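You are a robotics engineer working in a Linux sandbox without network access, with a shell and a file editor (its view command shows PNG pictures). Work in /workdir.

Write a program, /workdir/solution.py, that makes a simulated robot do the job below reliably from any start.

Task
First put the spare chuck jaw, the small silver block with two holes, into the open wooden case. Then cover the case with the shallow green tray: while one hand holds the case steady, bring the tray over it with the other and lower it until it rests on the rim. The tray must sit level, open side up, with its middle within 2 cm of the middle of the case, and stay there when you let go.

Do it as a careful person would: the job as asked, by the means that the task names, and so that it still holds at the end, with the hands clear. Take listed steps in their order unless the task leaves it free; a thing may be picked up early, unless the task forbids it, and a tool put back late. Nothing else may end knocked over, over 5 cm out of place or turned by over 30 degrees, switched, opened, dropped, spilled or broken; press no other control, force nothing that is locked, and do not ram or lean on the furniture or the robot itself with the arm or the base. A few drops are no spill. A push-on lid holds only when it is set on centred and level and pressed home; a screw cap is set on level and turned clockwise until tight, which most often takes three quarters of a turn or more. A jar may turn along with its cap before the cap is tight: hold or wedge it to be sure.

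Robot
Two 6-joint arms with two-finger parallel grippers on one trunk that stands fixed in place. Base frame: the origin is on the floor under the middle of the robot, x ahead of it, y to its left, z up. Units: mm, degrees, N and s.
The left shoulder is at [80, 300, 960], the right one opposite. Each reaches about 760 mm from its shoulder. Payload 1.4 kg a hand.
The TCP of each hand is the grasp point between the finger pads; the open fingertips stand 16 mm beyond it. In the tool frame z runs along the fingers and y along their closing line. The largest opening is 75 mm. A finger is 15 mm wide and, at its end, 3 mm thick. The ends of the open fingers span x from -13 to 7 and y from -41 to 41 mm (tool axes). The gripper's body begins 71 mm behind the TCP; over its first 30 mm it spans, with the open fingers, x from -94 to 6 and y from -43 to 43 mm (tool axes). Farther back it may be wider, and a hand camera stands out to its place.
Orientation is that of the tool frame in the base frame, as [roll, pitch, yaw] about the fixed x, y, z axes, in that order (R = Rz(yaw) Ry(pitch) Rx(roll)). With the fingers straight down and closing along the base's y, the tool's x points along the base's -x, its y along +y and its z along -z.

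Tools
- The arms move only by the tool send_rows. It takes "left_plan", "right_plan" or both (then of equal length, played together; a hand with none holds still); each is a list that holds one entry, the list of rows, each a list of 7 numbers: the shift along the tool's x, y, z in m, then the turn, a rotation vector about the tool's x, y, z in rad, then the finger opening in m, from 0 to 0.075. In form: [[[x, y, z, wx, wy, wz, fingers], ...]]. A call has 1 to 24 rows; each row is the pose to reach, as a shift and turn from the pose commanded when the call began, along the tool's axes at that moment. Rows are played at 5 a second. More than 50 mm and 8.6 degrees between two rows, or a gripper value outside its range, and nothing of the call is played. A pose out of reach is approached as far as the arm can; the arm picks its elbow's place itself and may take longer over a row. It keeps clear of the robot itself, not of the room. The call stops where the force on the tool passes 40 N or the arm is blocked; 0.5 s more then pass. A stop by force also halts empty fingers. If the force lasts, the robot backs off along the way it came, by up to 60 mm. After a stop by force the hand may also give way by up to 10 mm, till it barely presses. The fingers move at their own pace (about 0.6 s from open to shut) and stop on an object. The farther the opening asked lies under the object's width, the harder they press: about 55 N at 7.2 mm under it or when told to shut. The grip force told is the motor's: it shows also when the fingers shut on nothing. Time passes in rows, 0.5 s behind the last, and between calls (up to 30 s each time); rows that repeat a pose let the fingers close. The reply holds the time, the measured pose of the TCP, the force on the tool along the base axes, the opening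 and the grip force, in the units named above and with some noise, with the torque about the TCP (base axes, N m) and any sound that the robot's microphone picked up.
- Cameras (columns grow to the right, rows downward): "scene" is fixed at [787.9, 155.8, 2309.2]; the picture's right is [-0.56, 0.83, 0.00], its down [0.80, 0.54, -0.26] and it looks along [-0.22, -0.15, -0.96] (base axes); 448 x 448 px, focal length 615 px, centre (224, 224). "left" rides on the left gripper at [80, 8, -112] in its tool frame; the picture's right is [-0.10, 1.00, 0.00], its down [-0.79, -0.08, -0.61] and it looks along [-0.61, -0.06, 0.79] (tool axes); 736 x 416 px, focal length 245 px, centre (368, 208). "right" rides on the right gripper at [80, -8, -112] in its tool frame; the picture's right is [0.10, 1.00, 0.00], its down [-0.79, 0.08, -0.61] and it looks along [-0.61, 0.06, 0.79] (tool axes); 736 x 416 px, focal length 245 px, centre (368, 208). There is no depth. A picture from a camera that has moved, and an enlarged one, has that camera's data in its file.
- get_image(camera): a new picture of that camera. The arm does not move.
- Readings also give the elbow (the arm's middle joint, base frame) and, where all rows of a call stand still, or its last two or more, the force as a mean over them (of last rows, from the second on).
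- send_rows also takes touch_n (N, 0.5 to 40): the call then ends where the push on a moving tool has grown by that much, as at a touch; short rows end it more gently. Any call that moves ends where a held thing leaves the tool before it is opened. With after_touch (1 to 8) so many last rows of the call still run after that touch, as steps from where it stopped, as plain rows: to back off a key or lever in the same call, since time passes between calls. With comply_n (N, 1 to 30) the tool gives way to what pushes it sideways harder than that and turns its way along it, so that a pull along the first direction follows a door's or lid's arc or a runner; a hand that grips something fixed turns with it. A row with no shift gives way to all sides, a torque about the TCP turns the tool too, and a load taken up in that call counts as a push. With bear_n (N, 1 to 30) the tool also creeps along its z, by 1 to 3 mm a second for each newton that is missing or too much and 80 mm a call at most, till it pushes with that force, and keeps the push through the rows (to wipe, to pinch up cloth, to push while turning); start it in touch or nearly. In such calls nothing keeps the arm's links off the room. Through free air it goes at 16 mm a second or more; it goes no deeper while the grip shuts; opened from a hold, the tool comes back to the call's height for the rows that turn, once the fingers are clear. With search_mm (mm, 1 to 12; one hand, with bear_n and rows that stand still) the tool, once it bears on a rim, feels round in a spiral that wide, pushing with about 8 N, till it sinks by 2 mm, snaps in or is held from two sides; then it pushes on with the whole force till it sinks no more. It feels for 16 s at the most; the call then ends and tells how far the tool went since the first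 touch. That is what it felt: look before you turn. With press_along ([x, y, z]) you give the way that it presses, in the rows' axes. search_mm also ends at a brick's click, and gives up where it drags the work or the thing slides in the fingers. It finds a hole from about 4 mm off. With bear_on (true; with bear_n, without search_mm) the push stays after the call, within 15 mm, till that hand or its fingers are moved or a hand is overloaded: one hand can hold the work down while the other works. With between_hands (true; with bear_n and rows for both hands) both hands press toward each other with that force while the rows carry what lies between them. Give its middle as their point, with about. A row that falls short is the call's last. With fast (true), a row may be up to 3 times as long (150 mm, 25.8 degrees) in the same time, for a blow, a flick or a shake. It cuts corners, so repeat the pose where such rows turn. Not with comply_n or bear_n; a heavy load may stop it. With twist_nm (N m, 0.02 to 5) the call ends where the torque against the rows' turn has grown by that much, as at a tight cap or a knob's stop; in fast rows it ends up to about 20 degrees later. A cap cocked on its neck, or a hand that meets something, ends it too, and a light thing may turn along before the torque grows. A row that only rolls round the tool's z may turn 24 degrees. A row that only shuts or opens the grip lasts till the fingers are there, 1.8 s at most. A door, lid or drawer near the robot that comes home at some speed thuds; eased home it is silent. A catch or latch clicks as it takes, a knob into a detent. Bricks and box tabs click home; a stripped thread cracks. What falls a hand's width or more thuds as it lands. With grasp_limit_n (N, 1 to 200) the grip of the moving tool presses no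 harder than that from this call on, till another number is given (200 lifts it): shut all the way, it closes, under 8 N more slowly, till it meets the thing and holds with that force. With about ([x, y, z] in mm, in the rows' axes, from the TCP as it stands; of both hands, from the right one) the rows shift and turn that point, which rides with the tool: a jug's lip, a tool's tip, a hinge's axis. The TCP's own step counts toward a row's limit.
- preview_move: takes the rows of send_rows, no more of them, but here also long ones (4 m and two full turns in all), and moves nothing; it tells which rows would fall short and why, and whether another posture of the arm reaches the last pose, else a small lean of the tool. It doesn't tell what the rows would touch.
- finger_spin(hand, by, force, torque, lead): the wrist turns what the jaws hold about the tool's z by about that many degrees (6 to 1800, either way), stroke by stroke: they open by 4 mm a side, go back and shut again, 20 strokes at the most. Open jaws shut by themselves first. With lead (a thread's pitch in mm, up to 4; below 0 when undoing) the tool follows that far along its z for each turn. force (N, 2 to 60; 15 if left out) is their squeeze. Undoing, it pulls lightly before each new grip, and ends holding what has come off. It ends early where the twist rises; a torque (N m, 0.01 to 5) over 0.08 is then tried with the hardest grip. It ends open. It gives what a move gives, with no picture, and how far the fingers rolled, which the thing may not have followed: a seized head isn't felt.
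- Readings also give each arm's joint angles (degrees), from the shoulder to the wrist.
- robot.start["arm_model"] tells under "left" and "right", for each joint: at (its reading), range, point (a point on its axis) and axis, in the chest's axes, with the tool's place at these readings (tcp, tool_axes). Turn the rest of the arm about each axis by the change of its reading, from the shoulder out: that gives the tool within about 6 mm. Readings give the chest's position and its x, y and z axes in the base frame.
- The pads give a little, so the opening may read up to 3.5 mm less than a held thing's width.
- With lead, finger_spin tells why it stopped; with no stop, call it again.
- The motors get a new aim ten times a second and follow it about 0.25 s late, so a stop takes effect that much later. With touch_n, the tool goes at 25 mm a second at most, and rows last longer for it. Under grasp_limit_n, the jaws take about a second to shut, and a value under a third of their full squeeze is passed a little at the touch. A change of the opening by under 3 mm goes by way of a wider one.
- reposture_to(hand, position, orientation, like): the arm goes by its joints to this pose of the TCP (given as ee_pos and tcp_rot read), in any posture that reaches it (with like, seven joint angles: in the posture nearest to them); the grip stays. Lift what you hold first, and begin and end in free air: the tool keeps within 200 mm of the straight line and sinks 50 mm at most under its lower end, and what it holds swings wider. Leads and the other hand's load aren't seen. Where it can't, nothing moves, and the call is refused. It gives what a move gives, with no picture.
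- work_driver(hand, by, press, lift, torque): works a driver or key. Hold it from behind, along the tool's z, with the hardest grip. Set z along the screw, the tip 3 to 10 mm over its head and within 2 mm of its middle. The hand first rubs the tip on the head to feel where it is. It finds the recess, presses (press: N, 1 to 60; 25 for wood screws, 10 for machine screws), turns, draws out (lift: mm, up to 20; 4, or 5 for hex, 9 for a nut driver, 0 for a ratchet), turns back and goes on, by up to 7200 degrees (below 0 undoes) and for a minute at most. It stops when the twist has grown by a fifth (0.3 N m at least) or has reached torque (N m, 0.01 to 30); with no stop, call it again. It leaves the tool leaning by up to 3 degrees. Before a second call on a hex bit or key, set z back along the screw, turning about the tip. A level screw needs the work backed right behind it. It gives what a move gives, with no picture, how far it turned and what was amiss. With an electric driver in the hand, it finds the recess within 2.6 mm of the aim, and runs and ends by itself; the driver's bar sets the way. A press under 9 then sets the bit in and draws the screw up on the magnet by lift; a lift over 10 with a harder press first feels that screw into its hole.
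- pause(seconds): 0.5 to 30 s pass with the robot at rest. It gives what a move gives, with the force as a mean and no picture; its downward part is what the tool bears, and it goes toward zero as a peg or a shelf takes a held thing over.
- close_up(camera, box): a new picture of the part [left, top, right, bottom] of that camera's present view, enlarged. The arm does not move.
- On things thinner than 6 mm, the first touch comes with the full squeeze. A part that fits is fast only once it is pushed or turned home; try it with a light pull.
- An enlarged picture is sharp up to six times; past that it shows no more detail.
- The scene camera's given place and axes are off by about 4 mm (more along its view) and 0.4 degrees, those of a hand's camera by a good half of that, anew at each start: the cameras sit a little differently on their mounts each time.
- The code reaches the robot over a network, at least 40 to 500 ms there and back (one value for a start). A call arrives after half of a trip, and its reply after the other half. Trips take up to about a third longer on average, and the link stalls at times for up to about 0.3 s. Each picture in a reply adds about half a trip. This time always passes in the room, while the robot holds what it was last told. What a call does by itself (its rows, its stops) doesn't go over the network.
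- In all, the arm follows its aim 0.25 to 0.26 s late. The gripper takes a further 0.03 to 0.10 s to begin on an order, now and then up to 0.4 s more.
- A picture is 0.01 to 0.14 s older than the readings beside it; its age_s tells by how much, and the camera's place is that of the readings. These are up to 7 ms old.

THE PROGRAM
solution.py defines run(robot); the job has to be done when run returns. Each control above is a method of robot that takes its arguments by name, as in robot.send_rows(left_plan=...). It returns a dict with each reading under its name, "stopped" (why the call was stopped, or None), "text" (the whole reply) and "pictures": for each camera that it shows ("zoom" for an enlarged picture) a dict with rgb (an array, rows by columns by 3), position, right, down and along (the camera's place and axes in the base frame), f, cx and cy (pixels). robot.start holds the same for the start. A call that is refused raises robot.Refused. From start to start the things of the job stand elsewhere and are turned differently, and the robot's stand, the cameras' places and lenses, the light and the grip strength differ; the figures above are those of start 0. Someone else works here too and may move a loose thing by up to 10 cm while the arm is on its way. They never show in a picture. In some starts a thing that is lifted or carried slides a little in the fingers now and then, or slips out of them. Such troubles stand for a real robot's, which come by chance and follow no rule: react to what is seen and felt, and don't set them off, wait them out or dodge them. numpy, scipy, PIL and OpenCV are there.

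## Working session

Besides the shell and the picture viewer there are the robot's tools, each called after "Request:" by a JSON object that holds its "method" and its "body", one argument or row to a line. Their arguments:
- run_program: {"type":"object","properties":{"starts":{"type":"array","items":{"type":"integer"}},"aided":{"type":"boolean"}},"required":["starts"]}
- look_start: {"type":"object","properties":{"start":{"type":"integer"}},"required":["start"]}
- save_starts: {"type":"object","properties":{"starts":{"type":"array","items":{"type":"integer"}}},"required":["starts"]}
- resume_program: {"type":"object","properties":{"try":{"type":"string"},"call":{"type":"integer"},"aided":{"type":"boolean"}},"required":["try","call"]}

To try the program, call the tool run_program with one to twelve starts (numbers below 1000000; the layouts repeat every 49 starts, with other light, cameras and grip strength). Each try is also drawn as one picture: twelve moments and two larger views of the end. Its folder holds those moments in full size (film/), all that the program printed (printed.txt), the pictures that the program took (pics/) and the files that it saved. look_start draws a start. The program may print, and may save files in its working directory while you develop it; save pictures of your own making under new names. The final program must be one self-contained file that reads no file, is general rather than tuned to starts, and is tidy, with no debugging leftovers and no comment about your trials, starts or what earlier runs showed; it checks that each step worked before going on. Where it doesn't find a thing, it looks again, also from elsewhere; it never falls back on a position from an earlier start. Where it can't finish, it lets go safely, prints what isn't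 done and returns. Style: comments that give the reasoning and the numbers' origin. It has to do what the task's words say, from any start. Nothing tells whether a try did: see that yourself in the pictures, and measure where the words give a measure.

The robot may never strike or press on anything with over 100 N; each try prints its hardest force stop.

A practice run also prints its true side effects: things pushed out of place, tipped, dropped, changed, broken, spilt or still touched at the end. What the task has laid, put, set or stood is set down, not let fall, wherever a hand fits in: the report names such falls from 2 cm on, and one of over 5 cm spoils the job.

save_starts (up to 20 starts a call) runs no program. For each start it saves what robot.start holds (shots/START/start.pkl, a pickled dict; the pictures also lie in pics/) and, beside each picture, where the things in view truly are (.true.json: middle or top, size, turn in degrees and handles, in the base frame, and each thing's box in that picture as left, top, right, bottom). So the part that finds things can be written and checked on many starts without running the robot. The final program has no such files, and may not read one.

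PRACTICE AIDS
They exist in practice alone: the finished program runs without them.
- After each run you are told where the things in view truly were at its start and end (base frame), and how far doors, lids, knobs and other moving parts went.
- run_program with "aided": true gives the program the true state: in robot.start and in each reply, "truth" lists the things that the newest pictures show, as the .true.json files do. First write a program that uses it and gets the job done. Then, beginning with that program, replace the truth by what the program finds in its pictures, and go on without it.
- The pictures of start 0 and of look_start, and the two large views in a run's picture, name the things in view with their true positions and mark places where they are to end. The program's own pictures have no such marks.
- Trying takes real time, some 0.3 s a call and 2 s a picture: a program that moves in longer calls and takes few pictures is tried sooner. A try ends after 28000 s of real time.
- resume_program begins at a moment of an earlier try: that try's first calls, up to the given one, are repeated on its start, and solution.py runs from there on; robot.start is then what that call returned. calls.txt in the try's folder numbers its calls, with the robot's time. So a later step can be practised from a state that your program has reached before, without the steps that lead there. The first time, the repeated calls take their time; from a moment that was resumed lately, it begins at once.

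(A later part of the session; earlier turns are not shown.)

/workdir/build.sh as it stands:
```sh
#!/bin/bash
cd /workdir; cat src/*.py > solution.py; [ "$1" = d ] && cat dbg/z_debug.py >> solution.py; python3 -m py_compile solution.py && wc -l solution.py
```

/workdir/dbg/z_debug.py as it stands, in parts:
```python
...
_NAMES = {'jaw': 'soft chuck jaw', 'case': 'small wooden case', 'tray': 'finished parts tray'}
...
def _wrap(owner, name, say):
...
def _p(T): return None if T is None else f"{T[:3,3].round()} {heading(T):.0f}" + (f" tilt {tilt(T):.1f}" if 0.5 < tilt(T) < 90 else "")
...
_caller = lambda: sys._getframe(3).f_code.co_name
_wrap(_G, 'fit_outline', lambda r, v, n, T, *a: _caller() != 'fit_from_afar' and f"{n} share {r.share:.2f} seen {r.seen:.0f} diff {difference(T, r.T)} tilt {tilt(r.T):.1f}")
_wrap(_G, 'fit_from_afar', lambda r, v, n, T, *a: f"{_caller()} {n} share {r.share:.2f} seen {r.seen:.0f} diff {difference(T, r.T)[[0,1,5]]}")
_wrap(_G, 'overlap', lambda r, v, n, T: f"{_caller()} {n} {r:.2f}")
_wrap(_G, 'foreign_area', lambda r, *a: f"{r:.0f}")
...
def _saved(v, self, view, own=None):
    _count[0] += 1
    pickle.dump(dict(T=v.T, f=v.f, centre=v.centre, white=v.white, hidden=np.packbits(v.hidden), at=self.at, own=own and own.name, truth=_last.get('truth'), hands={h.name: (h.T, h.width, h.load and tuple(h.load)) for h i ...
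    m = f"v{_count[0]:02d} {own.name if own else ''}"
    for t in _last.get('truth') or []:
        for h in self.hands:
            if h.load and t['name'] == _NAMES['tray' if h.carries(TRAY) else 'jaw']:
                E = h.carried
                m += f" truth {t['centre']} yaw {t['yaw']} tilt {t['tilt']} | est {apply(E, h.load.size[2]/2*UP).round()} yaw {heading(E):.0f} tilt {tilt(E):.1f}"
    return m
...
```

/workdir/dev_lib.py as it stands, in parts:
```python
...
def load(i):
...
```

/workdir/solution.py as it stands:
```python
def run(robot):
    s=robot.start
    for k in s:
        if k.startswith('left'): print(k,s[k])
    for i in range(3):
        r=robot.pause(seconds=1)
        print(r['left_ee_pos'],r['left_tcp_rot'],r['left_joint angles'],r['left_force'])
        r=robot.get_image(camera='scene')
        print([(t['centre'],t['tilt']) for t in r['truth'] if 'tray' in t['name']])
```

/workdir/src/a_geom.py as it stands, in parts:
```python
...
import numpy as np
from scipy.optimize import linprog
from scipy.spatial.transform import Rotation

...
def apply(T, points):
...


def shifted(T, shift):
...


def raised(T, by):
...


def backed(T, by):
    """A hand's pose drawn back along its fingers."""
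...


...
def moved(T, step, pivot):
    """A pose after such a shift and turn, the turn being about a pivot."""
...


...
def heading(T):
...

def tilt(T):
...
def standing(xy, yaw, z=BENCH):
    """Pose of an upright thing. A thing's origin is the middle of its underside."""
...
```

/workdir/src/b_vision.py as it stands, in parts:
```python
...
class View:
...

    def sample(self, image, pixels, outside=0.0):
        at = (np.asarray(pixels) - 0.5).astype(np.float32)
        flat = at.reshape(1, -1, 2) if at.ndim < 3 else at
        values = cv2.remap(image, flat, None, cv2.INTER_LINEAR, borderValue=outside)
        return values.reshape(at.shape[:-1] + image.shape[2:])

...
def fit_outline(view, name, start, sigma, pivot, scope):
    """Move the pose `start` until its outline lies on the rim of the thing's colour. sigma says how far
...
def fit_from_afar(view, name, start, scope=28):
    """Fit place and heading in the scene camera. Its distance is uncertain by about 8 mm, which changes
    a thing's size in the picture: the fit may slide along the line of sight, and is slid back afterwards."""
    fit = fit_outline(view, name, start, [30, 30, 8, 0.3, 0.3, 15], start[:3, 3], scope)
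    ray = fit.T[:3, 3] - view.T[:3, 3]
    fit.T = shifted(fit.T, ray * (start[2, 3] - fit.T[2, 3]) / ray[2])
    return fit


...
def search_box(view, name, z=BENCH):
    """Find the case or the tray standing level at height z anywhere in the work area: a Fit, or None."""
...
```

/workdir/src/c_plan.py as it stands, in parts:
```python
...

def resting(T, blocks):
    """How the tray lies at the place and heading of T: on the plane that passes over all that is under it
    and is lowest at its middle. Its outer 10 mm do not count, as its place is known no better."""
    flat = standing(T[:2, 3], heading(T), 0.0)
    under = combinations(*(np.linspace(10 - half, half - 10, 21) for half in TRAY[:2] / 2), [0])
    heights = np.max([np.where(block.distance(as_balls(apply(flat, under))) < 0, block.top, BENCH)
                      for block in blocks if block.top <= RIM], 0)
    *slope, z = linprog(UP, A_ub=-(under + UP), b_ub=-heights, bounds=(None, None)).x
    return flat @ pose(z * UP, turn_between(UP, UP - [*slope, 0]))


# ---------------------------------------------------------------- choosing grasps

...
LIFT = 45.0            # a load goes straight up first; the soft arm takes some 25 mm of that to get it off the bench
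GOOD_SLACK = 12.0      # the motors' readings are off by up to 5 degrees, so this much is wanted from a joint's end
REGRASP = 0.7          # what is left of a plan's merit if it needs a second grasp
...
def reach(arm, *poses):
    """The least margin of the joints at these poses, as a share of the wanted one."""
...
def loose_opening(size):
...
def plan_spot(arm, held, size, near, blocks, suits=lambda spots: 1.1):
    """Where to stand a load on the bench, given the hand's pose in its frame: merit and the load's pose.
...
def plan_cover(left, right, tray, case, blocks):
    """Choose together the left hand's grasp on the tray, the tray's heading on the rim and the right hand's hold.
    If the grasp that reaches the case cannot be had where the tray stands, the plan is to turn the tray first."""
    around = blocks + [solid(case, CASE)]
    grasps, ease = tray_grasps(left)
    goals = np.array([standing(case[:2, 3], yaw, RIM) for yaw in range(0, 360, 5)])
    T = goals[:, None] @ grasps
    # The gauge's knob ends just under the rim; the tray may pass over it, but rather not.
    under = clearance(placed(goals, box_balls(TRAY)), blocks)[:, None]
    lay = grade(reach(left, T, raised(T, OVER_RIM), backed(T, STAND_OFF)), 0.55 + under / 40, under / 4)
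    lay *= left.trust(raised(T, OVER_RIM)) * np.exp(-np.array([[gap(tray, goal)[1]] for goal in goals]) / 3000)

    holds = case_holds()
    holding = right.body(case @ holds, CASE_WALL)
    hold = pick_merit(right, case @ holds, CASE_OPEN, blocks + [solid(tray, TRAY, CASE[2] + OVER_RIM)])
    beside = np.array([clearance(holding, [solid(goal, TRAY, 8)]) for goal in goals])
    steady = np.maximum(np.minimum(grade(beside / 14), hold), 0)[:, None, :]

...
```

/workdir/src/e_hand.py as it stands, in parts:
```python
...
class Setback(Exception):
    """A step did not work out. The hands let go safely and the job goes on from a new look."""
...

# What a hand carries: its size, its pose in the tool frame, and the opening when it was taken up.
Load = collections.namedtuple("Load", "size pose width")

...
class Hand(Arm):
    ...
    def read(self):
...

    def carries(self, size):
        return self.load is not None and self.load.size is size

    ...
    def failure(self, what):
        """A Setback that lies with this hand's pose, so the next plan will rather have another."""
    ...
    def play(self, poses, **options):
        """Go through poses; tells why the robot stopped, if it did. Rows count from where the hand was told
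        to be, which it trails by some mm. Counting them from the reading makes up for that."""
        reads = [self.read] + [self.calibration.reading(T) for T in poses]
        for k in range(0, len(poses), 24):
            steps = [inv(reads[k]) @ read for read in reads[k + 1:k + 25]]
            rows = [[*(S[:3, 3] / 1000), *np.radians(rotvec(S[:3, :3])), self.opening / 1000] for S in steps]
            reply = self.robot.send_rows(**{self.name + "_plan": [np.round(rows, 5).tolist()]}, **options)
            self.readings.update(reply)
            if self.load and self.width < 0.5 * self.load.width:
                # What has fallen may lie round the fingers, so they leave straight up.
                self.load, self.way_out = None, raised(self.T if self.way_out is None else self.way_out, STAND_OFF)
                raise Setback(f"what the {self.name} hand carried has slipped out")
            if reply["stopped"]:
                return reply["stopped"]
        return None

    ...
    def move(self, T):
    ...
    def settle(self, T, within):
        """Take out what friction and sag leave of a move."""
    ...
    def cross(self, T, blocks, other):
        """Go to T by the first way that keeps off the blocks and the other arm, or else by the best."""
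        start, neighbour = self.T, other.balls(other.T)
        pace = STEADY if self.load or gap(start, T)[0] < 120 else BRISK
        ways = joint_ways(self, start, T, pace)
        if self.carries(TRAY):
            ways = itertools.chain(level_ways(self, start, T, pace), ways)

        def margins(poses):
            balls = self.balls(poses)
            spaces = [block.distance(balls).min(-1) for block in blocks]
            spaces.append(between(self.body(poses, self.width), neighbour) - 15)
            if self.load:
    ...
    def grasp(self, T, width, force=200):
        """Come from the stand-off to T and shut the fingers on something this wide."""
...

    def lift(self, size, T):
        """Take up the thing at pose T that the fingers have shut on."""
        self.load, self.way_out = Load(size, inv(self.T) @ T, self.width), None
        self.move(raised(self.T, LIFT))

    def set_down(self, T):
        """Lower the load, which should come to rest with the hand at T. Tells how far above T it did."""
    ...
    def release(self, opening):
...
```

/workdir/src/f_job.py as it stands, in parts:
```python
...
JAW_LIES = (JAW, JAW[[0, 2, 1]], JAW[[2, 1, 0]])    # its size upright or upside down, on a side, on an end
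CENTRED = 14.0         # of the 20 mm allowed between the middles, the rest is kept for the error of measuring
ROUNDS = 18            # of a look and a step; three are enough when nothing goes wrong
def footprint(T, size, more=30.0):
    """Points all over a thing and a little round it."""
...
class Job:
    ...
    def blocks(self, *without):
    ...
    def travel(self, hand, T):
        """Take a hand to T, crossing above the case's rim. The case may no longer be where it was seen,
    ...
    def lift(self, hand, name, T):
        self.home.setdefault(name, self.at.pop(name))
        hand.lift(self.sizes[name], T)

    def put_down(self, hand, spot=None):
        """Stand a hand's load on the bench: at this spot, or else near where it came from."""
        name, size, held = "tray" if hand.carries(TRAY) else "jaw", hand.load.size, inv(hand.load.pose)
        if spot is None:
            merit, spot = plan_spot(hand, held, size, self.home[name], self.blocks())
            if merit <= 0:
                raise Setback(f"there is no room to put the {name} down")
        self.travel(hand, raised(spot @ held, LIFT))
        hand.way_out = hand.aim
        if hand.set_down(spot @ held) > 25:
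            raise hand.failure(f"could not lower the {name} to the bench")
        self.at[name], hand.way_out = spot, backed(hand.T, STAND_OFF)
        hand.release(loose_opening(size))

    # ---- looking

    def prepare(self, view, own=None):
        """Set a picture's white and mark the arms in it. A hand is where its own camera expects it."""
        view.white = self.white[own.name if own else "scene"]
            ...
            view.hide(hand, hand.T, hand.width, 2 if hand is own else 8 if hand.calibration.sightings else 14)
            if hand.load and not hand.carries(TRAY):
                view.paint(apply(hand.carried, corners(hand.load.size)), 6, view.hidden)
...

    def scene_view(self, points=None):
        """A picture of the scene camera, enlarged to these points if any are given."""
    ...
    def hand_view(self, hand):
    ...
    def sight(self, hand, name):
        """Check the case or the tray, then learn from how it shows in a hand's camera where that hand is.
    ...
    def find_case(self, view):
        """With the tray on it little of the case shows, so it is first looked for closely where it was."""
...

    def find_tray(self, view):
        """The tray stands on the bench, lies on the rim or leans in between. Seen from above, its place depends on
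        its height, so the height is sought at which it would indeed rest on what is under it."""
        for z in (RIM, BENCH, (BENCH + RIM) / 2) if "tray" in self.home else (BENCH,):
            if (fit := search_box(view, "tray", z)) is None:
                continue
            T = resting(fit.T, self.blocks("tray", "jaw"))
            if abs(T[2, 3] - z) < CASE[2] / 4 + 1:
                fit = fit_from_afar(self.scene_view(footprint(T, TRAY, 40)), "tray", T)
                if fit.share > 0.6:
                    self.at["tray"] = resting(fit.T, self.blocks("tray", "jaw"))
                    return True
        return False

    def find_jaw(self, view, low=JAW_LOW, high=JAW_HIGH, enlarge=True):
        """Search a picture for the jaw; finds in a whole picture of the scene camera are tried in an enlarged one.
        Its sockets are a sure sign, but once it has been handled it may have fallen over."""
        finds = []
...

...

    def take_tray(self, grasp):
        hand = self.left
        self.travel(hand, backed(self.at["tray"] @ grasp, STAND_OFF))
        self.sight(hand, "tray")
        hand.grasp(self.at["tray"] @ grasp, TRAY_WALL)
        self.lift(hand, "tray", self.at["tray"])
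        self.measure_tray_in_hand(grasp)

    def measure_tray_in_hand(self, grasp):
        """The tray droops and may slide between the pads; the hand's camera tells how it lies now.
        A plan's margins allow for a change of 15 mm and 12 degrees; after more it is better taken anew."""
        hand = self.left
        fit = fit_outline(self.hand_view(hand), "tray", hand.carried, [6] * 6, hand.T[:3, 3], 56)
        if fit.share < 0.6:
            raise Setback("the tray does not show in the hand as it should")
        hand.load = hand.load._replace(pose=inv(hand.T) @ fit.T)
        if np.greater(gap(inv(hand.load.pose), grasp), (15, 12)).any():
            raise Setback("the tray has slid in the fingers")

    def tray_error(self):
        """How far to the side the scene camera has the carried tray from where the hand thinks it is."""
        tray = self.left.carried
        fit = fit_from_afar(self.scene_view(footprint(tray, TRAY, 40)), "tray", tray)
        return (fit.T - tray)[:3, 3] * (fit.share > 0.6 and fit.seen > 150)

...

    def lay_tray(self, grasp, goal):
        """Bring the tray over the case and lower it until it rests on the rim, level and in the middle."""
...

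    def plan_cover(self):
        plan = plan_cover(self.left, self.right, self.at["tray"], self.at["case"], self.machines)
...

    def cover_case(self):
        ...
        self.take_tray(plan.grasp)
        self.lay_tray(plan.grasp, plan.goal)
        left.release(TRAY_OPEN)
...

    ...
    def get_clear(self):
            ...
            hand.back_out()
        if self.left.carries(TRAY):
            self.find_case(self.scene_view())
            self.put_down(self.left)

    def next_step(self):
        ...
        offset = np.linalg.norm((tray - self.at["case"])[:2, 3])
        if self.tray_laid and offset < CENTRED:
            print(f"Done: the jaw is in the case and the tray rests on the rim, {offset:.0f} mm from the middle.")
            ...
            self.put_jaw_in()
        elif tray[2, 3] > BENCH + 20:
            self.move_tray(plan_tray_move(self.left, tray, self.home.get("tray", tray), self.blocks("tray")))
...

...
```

```bash
cd /workdir && cp -r src src_v3 && python3 - <<'E'
import re
def sub(f,a,b):
    s=open(f).read(); assert s.count(a)==1,(f,a[:60],s.count(a)); open(f,'w').write(s.replace(a,b))
A,B,C,E,F=[f'src/{n}.py' for n in('a_geom','b_vision','c_plan','e_hand','f_job')]
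sub(A,"from scipy.optimize import linprog\n","")
s=open(C).read(); i=s.index("def resting("); j=s.index("# ---------------------------------------------------------------- choosing grasps")
open(C,'w').write(s[:i]+s[j:])
sub(B,'''    ray = fit.T[:3, 3] - view.T[:3, 3]
    fit.T = shifted(fit.T, ray * (start[2, 3] - fit.T[2, 3]) / ray[2])
    return fit
''','''    fit.T = view.at_height(fit.T, start[2, 3])
    return fit


def fit_freely(view, start):
    """Fit the tray with its tilt and height left open, from several tilts: it may lean on something.
    Its size in the scene camera gives its height to about 15 mm, its outline the tilt to about 4 degrees."""
    middle = apply(start, TRAY[2] / 2 * UP)
    tilted = [moved(start, np.append([0, 0, 0], start[:3, :2] @ angles), middle)
              for angles in ((0, 0), (25, 0), (-25, 0), (0, 15), (0, -15))]
    return max((fit_outline(view, "tray", T, [40] * 3 + [12] * 3, middle, 56) for T in tilted), key=lambda fit: fit.seen)
''')
sub(B,'''    def sample(self, image''','''    def at_height(self, T, z):
        """A pose slid along the line of sight to height z."""
        ray = T[:3, 3] - self.T[:3, 3]
        return shifted(T, ray * (z - T[2, 3]) / ray[2])

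    def sample(self, image''')
s=open(F).read(); i=s.index("    def find_tray("); j=s.index("    def find_jaw(")
open(F,'w').write(s[:i]+'''    def find_tray(self, view):
        """The tray stands on the bench. Once it has been lifted it may also lie on the rim or lean on something."""
        lifted = "tray" in self.home
        if (fit := search_box(view, "tray", MIDWAY if lifted else BENCH)) is None:
            return False
        close = self.scene_view(footprint(fit.T, TRAY, 40))
        if lifted:
            fit = fit_freely(close, fit.T)
        if tilt(fit.T) < 7:
            z = RIM if fit.T[2, 3] > MIDWAY else BENCH
            fit = fit_from_afar(close, "tray", standing(close.at_height(fit.T, z)[:2, 3], heading(fit.T), z))
            fit.T = standing(fit.T[:2, 3], heading(fit.T), z)
        if fit.share > 0.6:
            self.at["tray"] = fit.T
        return fit.share > 0.6

'''+s[j:])
sub(F,"CENTRED = 14.0 ","MIDWAY = (BENCH + RIM) / 2\nCENTRED = 14.0 ")
sub(F,'''        """Stand a hand's load on the bench: at this spot, or else near where it came from."""
        name, size, held = "tray" if hand.carries(TRAY) else "jaw", hand.load.size, inv(hand.load.pose)
        if spot is None:
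            merit, spot = plan_spot(hand, held, size, self.home[name], self.blocks())
            if merit <= 0:
                raise Setback(f"there is no room to put the {name} down")
        self.travel(hand, raised(spot @ held, LIFT))
        hand.way_out = hand.aim
        if hand.set_down(spot @ held) > 25:
            raise hand.failure(f"could not lower the {name} to the bench")
        self.at[name], hand.way_out = spot, backed(hand.T, STAND_OFF)
        hand.release(loose_opening(size))
''','''        """Stand a hand's load on the bench: at this spot, or else near where it came from."""
        name, held = hand.load.name, inv(hand.load.pose)
        if spot is None:
            merit, spot = plan_spot(hand, held, hand.load.size, self.home[name], self.blocks())
            if merit <= 0:
                raise Setback(f"there is no room to put the {name} down")
        self.travel(hand, raised(spot @ held, LIFT))
        self.stand(hand, spot)

    def stand(self, hand, spot):
        """Lower a hand's load to the spot under it and let go. It may hang 30 mm lower than known and still be held."""
        name, hand.way_out = hand.load.name, hand.T
        if hand.set_down(spot @ inv(hand.load.pose)) > 35:
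            raise hand.failure(f"could not lower the {name} to the bench")
        self.at[name], hand.way_out = spot, backed(hand.T, STAND_OFF)
        hand.release(loose_opening(hand.load.size))
''')
sub(F,"hand.lift(self.sizes[name], T)","hand.lift(name, self.sizes[name], T)")
sub(E,'''# What a hand carries: its size, its pose in the tool frame, and the opening when it was taken up.
Load = collections.namedtuple("Load", "size pose width")''','''# What a hand carries: its name, its size, its pose in the tool frame, and the opening when it was taken up.
Load = collections.namedtuple("Load", "name size pose width")''')
sub(E,'''    def carries(self, size):
        return self.load is not None and self.load.size is size''','''    def carries(self, name):
        return self.load is not None and self.load.name == name''')
sub(E,"self.carries(TRAY)",'self.carries("tray")')
sub(E,"def lift(self, size, T):","def lift(self, name, size, T):")
sub(E,"Load(size, inv","Load(name, size, inv")
sub(E,'''                self.load, self.way_out = None, raised(self.T if self.way_out is None else self.way_out, STAND_OFF)
                raise Setback(f"what the {self.name} hand carried has slipped out")''','''                self.way_out = raised(self.T if self.way_out is None else self.way_out, STAND_OFF)
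                lost, self.load = self.load, None
                raise Setback(f"the {lost.name} has slipped out of the {self.name} hand")''')
sub(F,"if hand.load and not hand.carries(TRAY):",'if hand.carries("jaw"):')
sub(F,'''        if self.left.carries(TRAY):
            self.find_case(self.scene_view())
''','''        if self.left.carries("tray"):
            self.measure_tray_in_hand()
            self.find_case(self.scene_view())
''')
s=open(F).read(); i=s.index("    def take_tray("); j=s.index("    def tray_error(")
open(F,'w').write(s[:i]+'''    def take_tray(self, grasp):
        """Pick the tray up. The fingers reach 34 mm down its wall; if it slides by a third of that
        or turns on the way up, it is stood back for a new grasp before it is carried anywhere."""
        hand = self.left
        self.travel(hand, backed(self.at["tray"] @ grasp, STAND_OFF))
        self.sight(hand, "tray")
        tray = self.at["tray"]
        hand.grasp(tray @ grasp, TRAY_WALL)
        self.lift(hand, "tray", tray)
        if not self.measure_tray_in_hand() or np.greater(gap(inv(hand.load.pose), grasp), (13, 12)).any():
            self.stand(hand, tray)
            raise Setback("the tray has slid in the fingers")

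    def measure_tray_in_hand(self):
        """Tell from the hand's camera how the tray lies in the fingers; False if it does not show. A droop
        and a slide look much alike from there, but it droops by a few degrees only and may slide far."""
        hand = self.left
        fit = fit_outline(self.hand_view(hand), "tray", hand.carried, [8, 8, 20] + [2.5] * 3, hand.T[:3, 3], 80)
        if fit.share > 0.6:
            hand.load = hand.load._replace(pose=inv(hand.T) @ fit.T)
        return fit.share > 0.6

'''+s[j:])
s=open(F).read(); i=s.index("    def lay_tray("); j=s.index("    def plan_cover(")
open(F,'w').write(s[:i]+'''    def lay_tray(self, goal):
        """Bring the tray over the case and lower it until it rests on the rim, level and in the middle."""
        hand = self.left

        def hand_for(tray):
            hand.aim = tray @ inv(hand.load.pose)
            if reach(hand, hand.aim) < 0.2:
                raise hand.failure("does not reach over the case with the tray as it lies in the fingers")
            return hand.aim

        def measure():
            if not self.measure_tray_in_hand():
                raise Setback("the tray does not show in the hand as it should")
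            return self.tray_error()

        away = goal[:3, 1] * np.sign(goal[:3, 1] @ (goal[:3, 3] - self.right.T[:3, 3]))
        self.travel(hand, hand_for(shifted(goal, OVER_RIM * UP + ASIDE * away)))
        goal = shifted(goal, 3 * away)
        for _ in range(3):
            T = hand_for(shifted(goal, -measure()))
            hand.way_out = raised(T, OVER_RIM)
            hand.settle(raised(T, 18), 4)
            height = hand.set_down(T)
            error = measure()
            miss = np.linalg.norm(((hand.carried - goal)[:3, 3] + error)[:2])
            if abs(height) < 14 and miss < 8 and tilt(hand.carried) < 5:
                self.at["tray"], self.tray_laid, hand.way_out = goal, True, backed(hand.T, STAND_OFF)
                return
            hand.move(raised(hand.T, OVER_RIM))
        raise hand.failure("did not get the tray to rest in the middle of the rim")

'''+s[j:])
sub(F,"self.lay_tray(plan.grasp, plan.goal)","self.lay_tray(plan.goal)")
sub(F,"if self.tray_laid and offset < CENTRED:","if self.tray_laid and tray[2, 3] == RIM and offset < CENTRED:")
sub(F,"elif tray[2, 3] > BENCH + 20:","elif tray[2, 3] != BENCH:")
sub(C,"GOOD_SLACK = 12.0 ","ASIDE = 20.0           # the holding hand overhangs the tray's place, so the tray comes down from this far to the side\nDROOP = 3.0            # degrees by which the tray's far side hangs down from a pinch on its wall\nGOOD_SLACK = 12.0 ")
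sub(C,'''    T = goals[:, None] @ grasps
''','''    # To lay the drooping tray level, the hand has to lean outwards from its wall.
    T = goals[:, None] @ np.array([moved(G, [0, 0, 0, -DROOP * np.sign(G[1, 3]), 0, 0], G[:3, 3]) for G in grasps])
    above = [shifted(T, OVER_RIM * UP + side * ASIDE * goals[:, None, :3, 1]) for side in (-1, 1)]
''')
sub(C,"reach(left, T, raised(T, OVER_RIM), backed(T, STAND_OFF))","reach(left, T, backed(T, STAND_OFF), *above)")
sub('dbg/z_debug.py',"t['name'] == _NAMES['tray' if h.carries(TRAY) else 'jaw']","t['name'] == _NAMES[h.load.name]")
sub('dbg/z_debug.py',"h.load and tuple(h.load))","h.load and tuple(h.load)[1:])")
sub('dbg/z_debug.py',"_caller() != 'fit_from_afar' and","_caller() not in ('fit_from_afar', '<genexpr>') and")
sub('dbg/z_debug.py',"_wrap(_G, 'overlap'","_wrap(_G, 'fit_freely', lambda r, *a: f\"share {r.share:.2f} {_p(r.T)}\")\n_wrap(_G, 'overlap'")
E
cat dev_t8.py; cat dev_mc.py
```

```text
from dev_lib import *
import time,sys
from multiprocessing import Pool
def lean(G): return np.degrees(np.arctan2(-(G[:2,2]@unit(G[:2,0])),-G[2,2]))
def one(i):
    s,T=load(i); B=machine_blocks(anchor(T)); jaw,case,tray=[tpose(T,n) for n in ('jaw','case','tray')]
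    arms=[Arm('left'),Arm('right')]
    t0=time.process_time(); p=plan_jaw(arms,jaw,JAW,case,B+[solid(tray,TRAY)]); t1=time.process_time()
    o=f'{i:2d} jaw {p.merit:.2f} '
    if p.hand:
        g=p.grasp; q=squared(g); r=rotvec(g[:3,:3]@q[:3,:3].T)
        o+=f'{p.hand.name[0]} lean {lean(q):3.0f} roll {r[0]:3.0f} tw {r[2]:3.0f} x {g[0,3]:3.0f} op {p.opening:.0f} {"" if p.spot is None else p.spot[:2,3]}'
    o+=f' {t1-t0:.1f}s'
    c=plan_cover(*arms,tray,case,B); t2=time.process_time()
    o+=f' | cover {c.merit:.2f}'
    if c.merit>0: o+=f' lean {lean(c.grasp):3.0f} at {c.grasp[:2,3]} final {heading(c.final):.0f} {t2-t1:.1f}s'
    R=resting(tray,B+[solid(case,CASE)])
    if tilt(R)>0.1 or R[2,3]>800.1: o+=f' REST {R[2,3]:.0f} {tilt(R):.1f}'
    return min(p.merit,c.merit),o
with Pool(4) as P:
    for k,(m,o) in enumerate(P.map(one,range(49))):
        if m<0.8 or k<3 or 'REST' in o: print(o)
from dev_lib import *
import time,sys
from multiprocessing import Pool
def lean(G): return np.degrees(np.arctan2(-(G[:2,2]@unit(G[:2,0])),-G[2,2]))
what=sys.argv[1]; N=int(sys.argv[2])
def one(i):
    s,T=load(i); B=machine_blocks(anchor(T)); at0={n:tpose(T,n) for n in ('jaw','case','tray')}; sizes=dict(jaw=JAW,case=CASE,tray=TRAY)
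    arms=[Arm('left'),Arm('right')]; rng=np.random.default_rng(i); out=[]
    for k in range(N):
        at=dict(at0); n='case' if what=='cover' or k%2 else 'jaw'
        for _ in range(100):
            if k==0: break
            r,w=rng.uniform(50,100),rng.uniform(0,6.28)
            P=standing(at0[n][:2,3]+r*np.array([np.cos(w),np.sin(w)]),heading(at0[n])+rng.uniform(-12,12))
            if P[0,3]>bench_edge(B)+(90 if n=='case' else 45) and clearance(placed(P,box_balls(sizes[n])),B+[solid(at0[m],sizes[m]) for m in at0 if m!=n])>8: at[n]=P; break
        jaw,case,tray=at['jaw'],at['case'],at['tray']
        if what=='cover':
            c=plan_cover(*arms,tray,case,B); o=f'{i:2d}.{k} case {case[:2,3].round()} '
            if c.merit>0 and c.hold is None:
                o+=f'MOVE {c.merit:.2f} {c.goal[:2,3].round()} {heading(c.goal):.0f} -> '; c=plan_cover(*arms,c.goal,case,B)
            o+=f'{c.merit:.2f}'
            if c.merit>0: o+=f' lean {lean(c.grasp):3.0f} at {c.grasp[:2,3]} goal {heading(c.goal):.0f} {"AGAIN" if c.hold is None else ""}'
            out.append((c.merit,o))
        else:
            p=plan_jaw(arms,jaw,JAW,case,B+[solid(tray,TRAY)]); o=f'{i:2d}.{k} {n} jaw {jaw[:2,3].round()} case {case[:2,3].round()} {p.merit:.2f} '
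            if p.hand:
                g=p.grasp; q=squared(g); r=rotvec(g[:3,:3]@q[:3,:3].T)
                o+=f'{p.hand.name[0]} lean {lean(q):3.0f} roll {r[0]:3.0f} tw {r[2]:3.0f} x {g[0,3]:3.0f} op {p.opening:.0f} {"" if p.spot is None else p.spot[:2,3].round()}'
            out.append((p.merit,o))
    return out
with Pool(2) as P: R=sum(P.map(one,range(49)),[])
for m,o in R:
    if m<0.4 or 'MOVE' in o: print(o)
print(len(R),np.histogram([m for m,o in R],[-9,0.001,0.2,0.4,0.6,0.8,2])[0])
```

```bash
cd /workdir && sed -i '/R=resting/d;/if tilt(R)/d;s/c.final/c.goal/' dev_t8.py && export OMP_NUM_THREADS=1 OPENBLAS_NUM_THREADS=1 && nproc && timeout 560 python3 dev_t8.py
```

```text
1
 0 jaw 0.91 r lean  20 roll   0 tw  -0 x  22 op 58  1.2s | cover 1.07 lean  28 at [  0.  -82.5] final 175 0.2s
 1 jaw 1.05 r lean  20 roll   0 tw   0 x   0 op 58  1.7s | cover 1.12 lean  28 at [  0.  -82.5] final -145 0.1s
 2 jaw 0.97 r lean  28 roll  -0 tw  -0 x   0 op 58  1.1s | cover 1.00 lean  -0 at [  0.  -82.5] final -60 0.6s
 3 jaw 0.62 r lean  10 roll -18 tw  -0 x -22 op 66  3.1s | cover 1.26 lean  28 at [  0.  -82.5] final -125 0.2s
 6 jaw 0.72 l lean  35 roll  -0 tw  -0 x   0 op 52  2.5s | cover 0.96 lean  28 at [  0.  -82.5] final 120 0.1s
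 9 jaw 0.76 r lean  20 roll -18 tw   0 x   0 op 66  1.7s | cover 1.26 lean  10 at [  0.  -82.5] final 160 0.1s
18 jaw 0.73 r lean  35 roll   0 tw   0 x   0 op 58  2.0s | cover 1.28 lean  10 at [  0.  -82.5] final -135 0.1s
21 jaw 0.73 r lean  20 roll -18 tw  -0 x  12 op 66  1.8s | cover 1.19 lean  35 at [  0.  -82.5] final 145 0.1s
23 jaw 0.74 r lean  28 roll  18 tw  -0 x  -0 op 66  0.9s | cover 1.23 lean  20 at [  0.  -82.5] final 135 0.1s
25 jaw 0.73 r lean  35 roll   0 tw   0 x   0 op 58  2.5s | cover 1.24 lean  20 at [  0.  -82.5] final 145 0.1s
28 jaw 0.73 l lean  10 roll  27 tw  -0 x   0 op 75  3.1s | cover 0.81 lean  20 at [  0.  -82.5] final 135 0.2s
30 jaw 0.54 r lean  35 roll  18 tw  -0 x  -0 op 66  1.0s | cover 1.23 lean  20 at [  0.  -82.5] final 130 0.1s
34 jaw 0.52 r lean  35 roll -18 tw   0 x   0 op 75 [464. -67.] 1.4s | cover 1.22 lean  28 at [  0.  -82.5] final 135 0.2s
36 jaw 0.80 l lean  28 roll   0 tw   0 x -22 op 58  2.6s | cover 0.79 lean  35 at [  0.  -82.5] final 145 0.2s
37 jaw 0.61 r lean  28 roll  -0 tw  24 x -21 op 75  1.2s | cover 1.03 lean  35 at [  0.  -82.5] final 145 0.2s
38 jaw 0.73 l lean  10 roll -27 tw  -0 x   0 op 75  3.1s | cover 1.28 lean  -0 at [  0.  -82.5] final -135 0.1s
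41 jaw 0.49 l lean  35 roll -18 tw   0 x   0 op 58  2.1s | cover 1.23 lean  20 at [  0.  -82.5] final 150 0.2s
42 jaw 0.73 r lean  35 roll  -0 tw  -0 x   0 op 58  1.8s | cover 1.25 lean  -0 at [  0.  -82.5] final -115 0.2s
43 jaw 0.73 r lean  35 roll  -0 tw  -0 x   0 op 58  2.1s | cover 1.13 lean  28 at [  0.  -82.5] final 155 0.1s
44 jaw 0.75 r lean  20 roll  18 tw  -0 x -12 op 75  1.0s | cover 1.02 lean  35 at [-25.   82.5] final -35 0.1s
45 jaw 0.71 r lean  28 roll  -9 tw   0 x   0 op 66  1.8s | cover 1.24 lean  20 at [  0.  -82.5] final 145 0.1s
47 jaw 0.67 r lean  28 roll   0 tw   0 x   0 op 58 [484. -62.] 1.8s | cover 0.79 lean  35 at [  0.  -82.5] final 145 0.2s
```

```bash
cd /workdir && export OMP_NUM_THREADS=1 OPENBLAS_NUM_THREADS=1 && timeout 570 python3 dev_mc.py cover 4
```

```text
 0.1 case [ 491. -130.] MOVE 1.06 [438. 242.] -90 -> 1.02 lean  35 at [-25.   82.5] goal -10 
 0.2 case [ 460. -163.] MOVE 1.06 [438. 242.] -90 -> 1.03 lean  35 at [-25.   82.5] goal -10 
 0.3 case [ 510. -172.] MOVE 1.05 [438. 282.] -60 -> 0.86 lean  42 at [-50.   82.5] goal -25 
 1.1 case [472. -96.] MOVE 1.07 [464. 315.] -90 -> 1.01 lean  35 at [  0.  -82.5] goal -160 
 1.2 case [ 487. -110.] MOVE 1.04 [464. 355.] -90 -> 0.95 lean  35 at [ 25.  -82.5] goal -165 
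 1.3 case [ 455. -142.] MOVE 1.06 [424. 235.] -90 -> 0.87 lean  35 at [-50.   82.5] goal -50 
 2.0 case [538. -54.] MOVE 1.00 [428. 311.] -60 -> 0.88 lean  35 at [-50.   82.5] goal -40 
 5.1 case [492. -88.] MOVE 1.07 [424. 244.] -90 -> 1.04 lean  35 at [-25.   82.5] goal -40 
 5.2 case [ 495. -120.] MOVE 1.07 [424. 244.] -90 -> 0.87 lean  35 at [-25.   82.5] goal -30 
 5.3 case [ 509. -107.] MOVE 1.07 [424. 244.] -90 -> 0.70 lean  35 at [-25.   82.5] goal -30 
11.0 case [ 507. -140.] MOVE 1.05 [422. 321.] -60 -> 0.87 lean  35 at [-50.   82.5] goal -30 
15.1 case [522. -67.] MOVE 1.08 [436. 282.] -60 -> 0.97 lean  35 at [-25.   82.5] goal -30 
31.0 case [562. -95.] MOVE 1.02 [502. 254.] -60 -> 0.86 lean  42 at [-50.   82.5] goal -15 
31.1 case [513. -78.] MOVE 1.02 [502. 254.] -60 -> 1.24 lean  35 at [ 0.  82.5] goal -10 
31.2 case [522. -49.] MOVE 1.02 [502. 294.] -60 -> 1.25 lean  35 at [ 0.  82.5] goal -20 
31.3 case [525. -46.] MOVE 1.02 [502. 294.] -60 -> 1.25 lean  35 at [ 0.  82.5] goal -20 
37.1 case [524. -81.] MOVE 1.05 [453. 296.] -60 -> 1.04 lean  35 at [-25.   82.5] goal -30 
37.3 case [520. -79.] MOVE 1.05 [453. 296.] -60 -> 0.87 lean  42 at [-50.   82.5] goal -45 
39.2 case [ 541. -126.] MOVE 1.08 [478. 306.] -60 -> 0.86 lean  42 at [-50.   82.5] goal -20 
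48.3 case [532. -51.] MOVE 1.02 [443. 298.] -60 -> 1.04 lean  35 at [-25.   82.5] goal -30 
196 [  0   0   0   0   6 190]
```

```bash
cd /workdir && ./build.sh d && python3 -c "import ast;ast.parse(open('solution.py').read())"
```

```text
1842 solution.py
```

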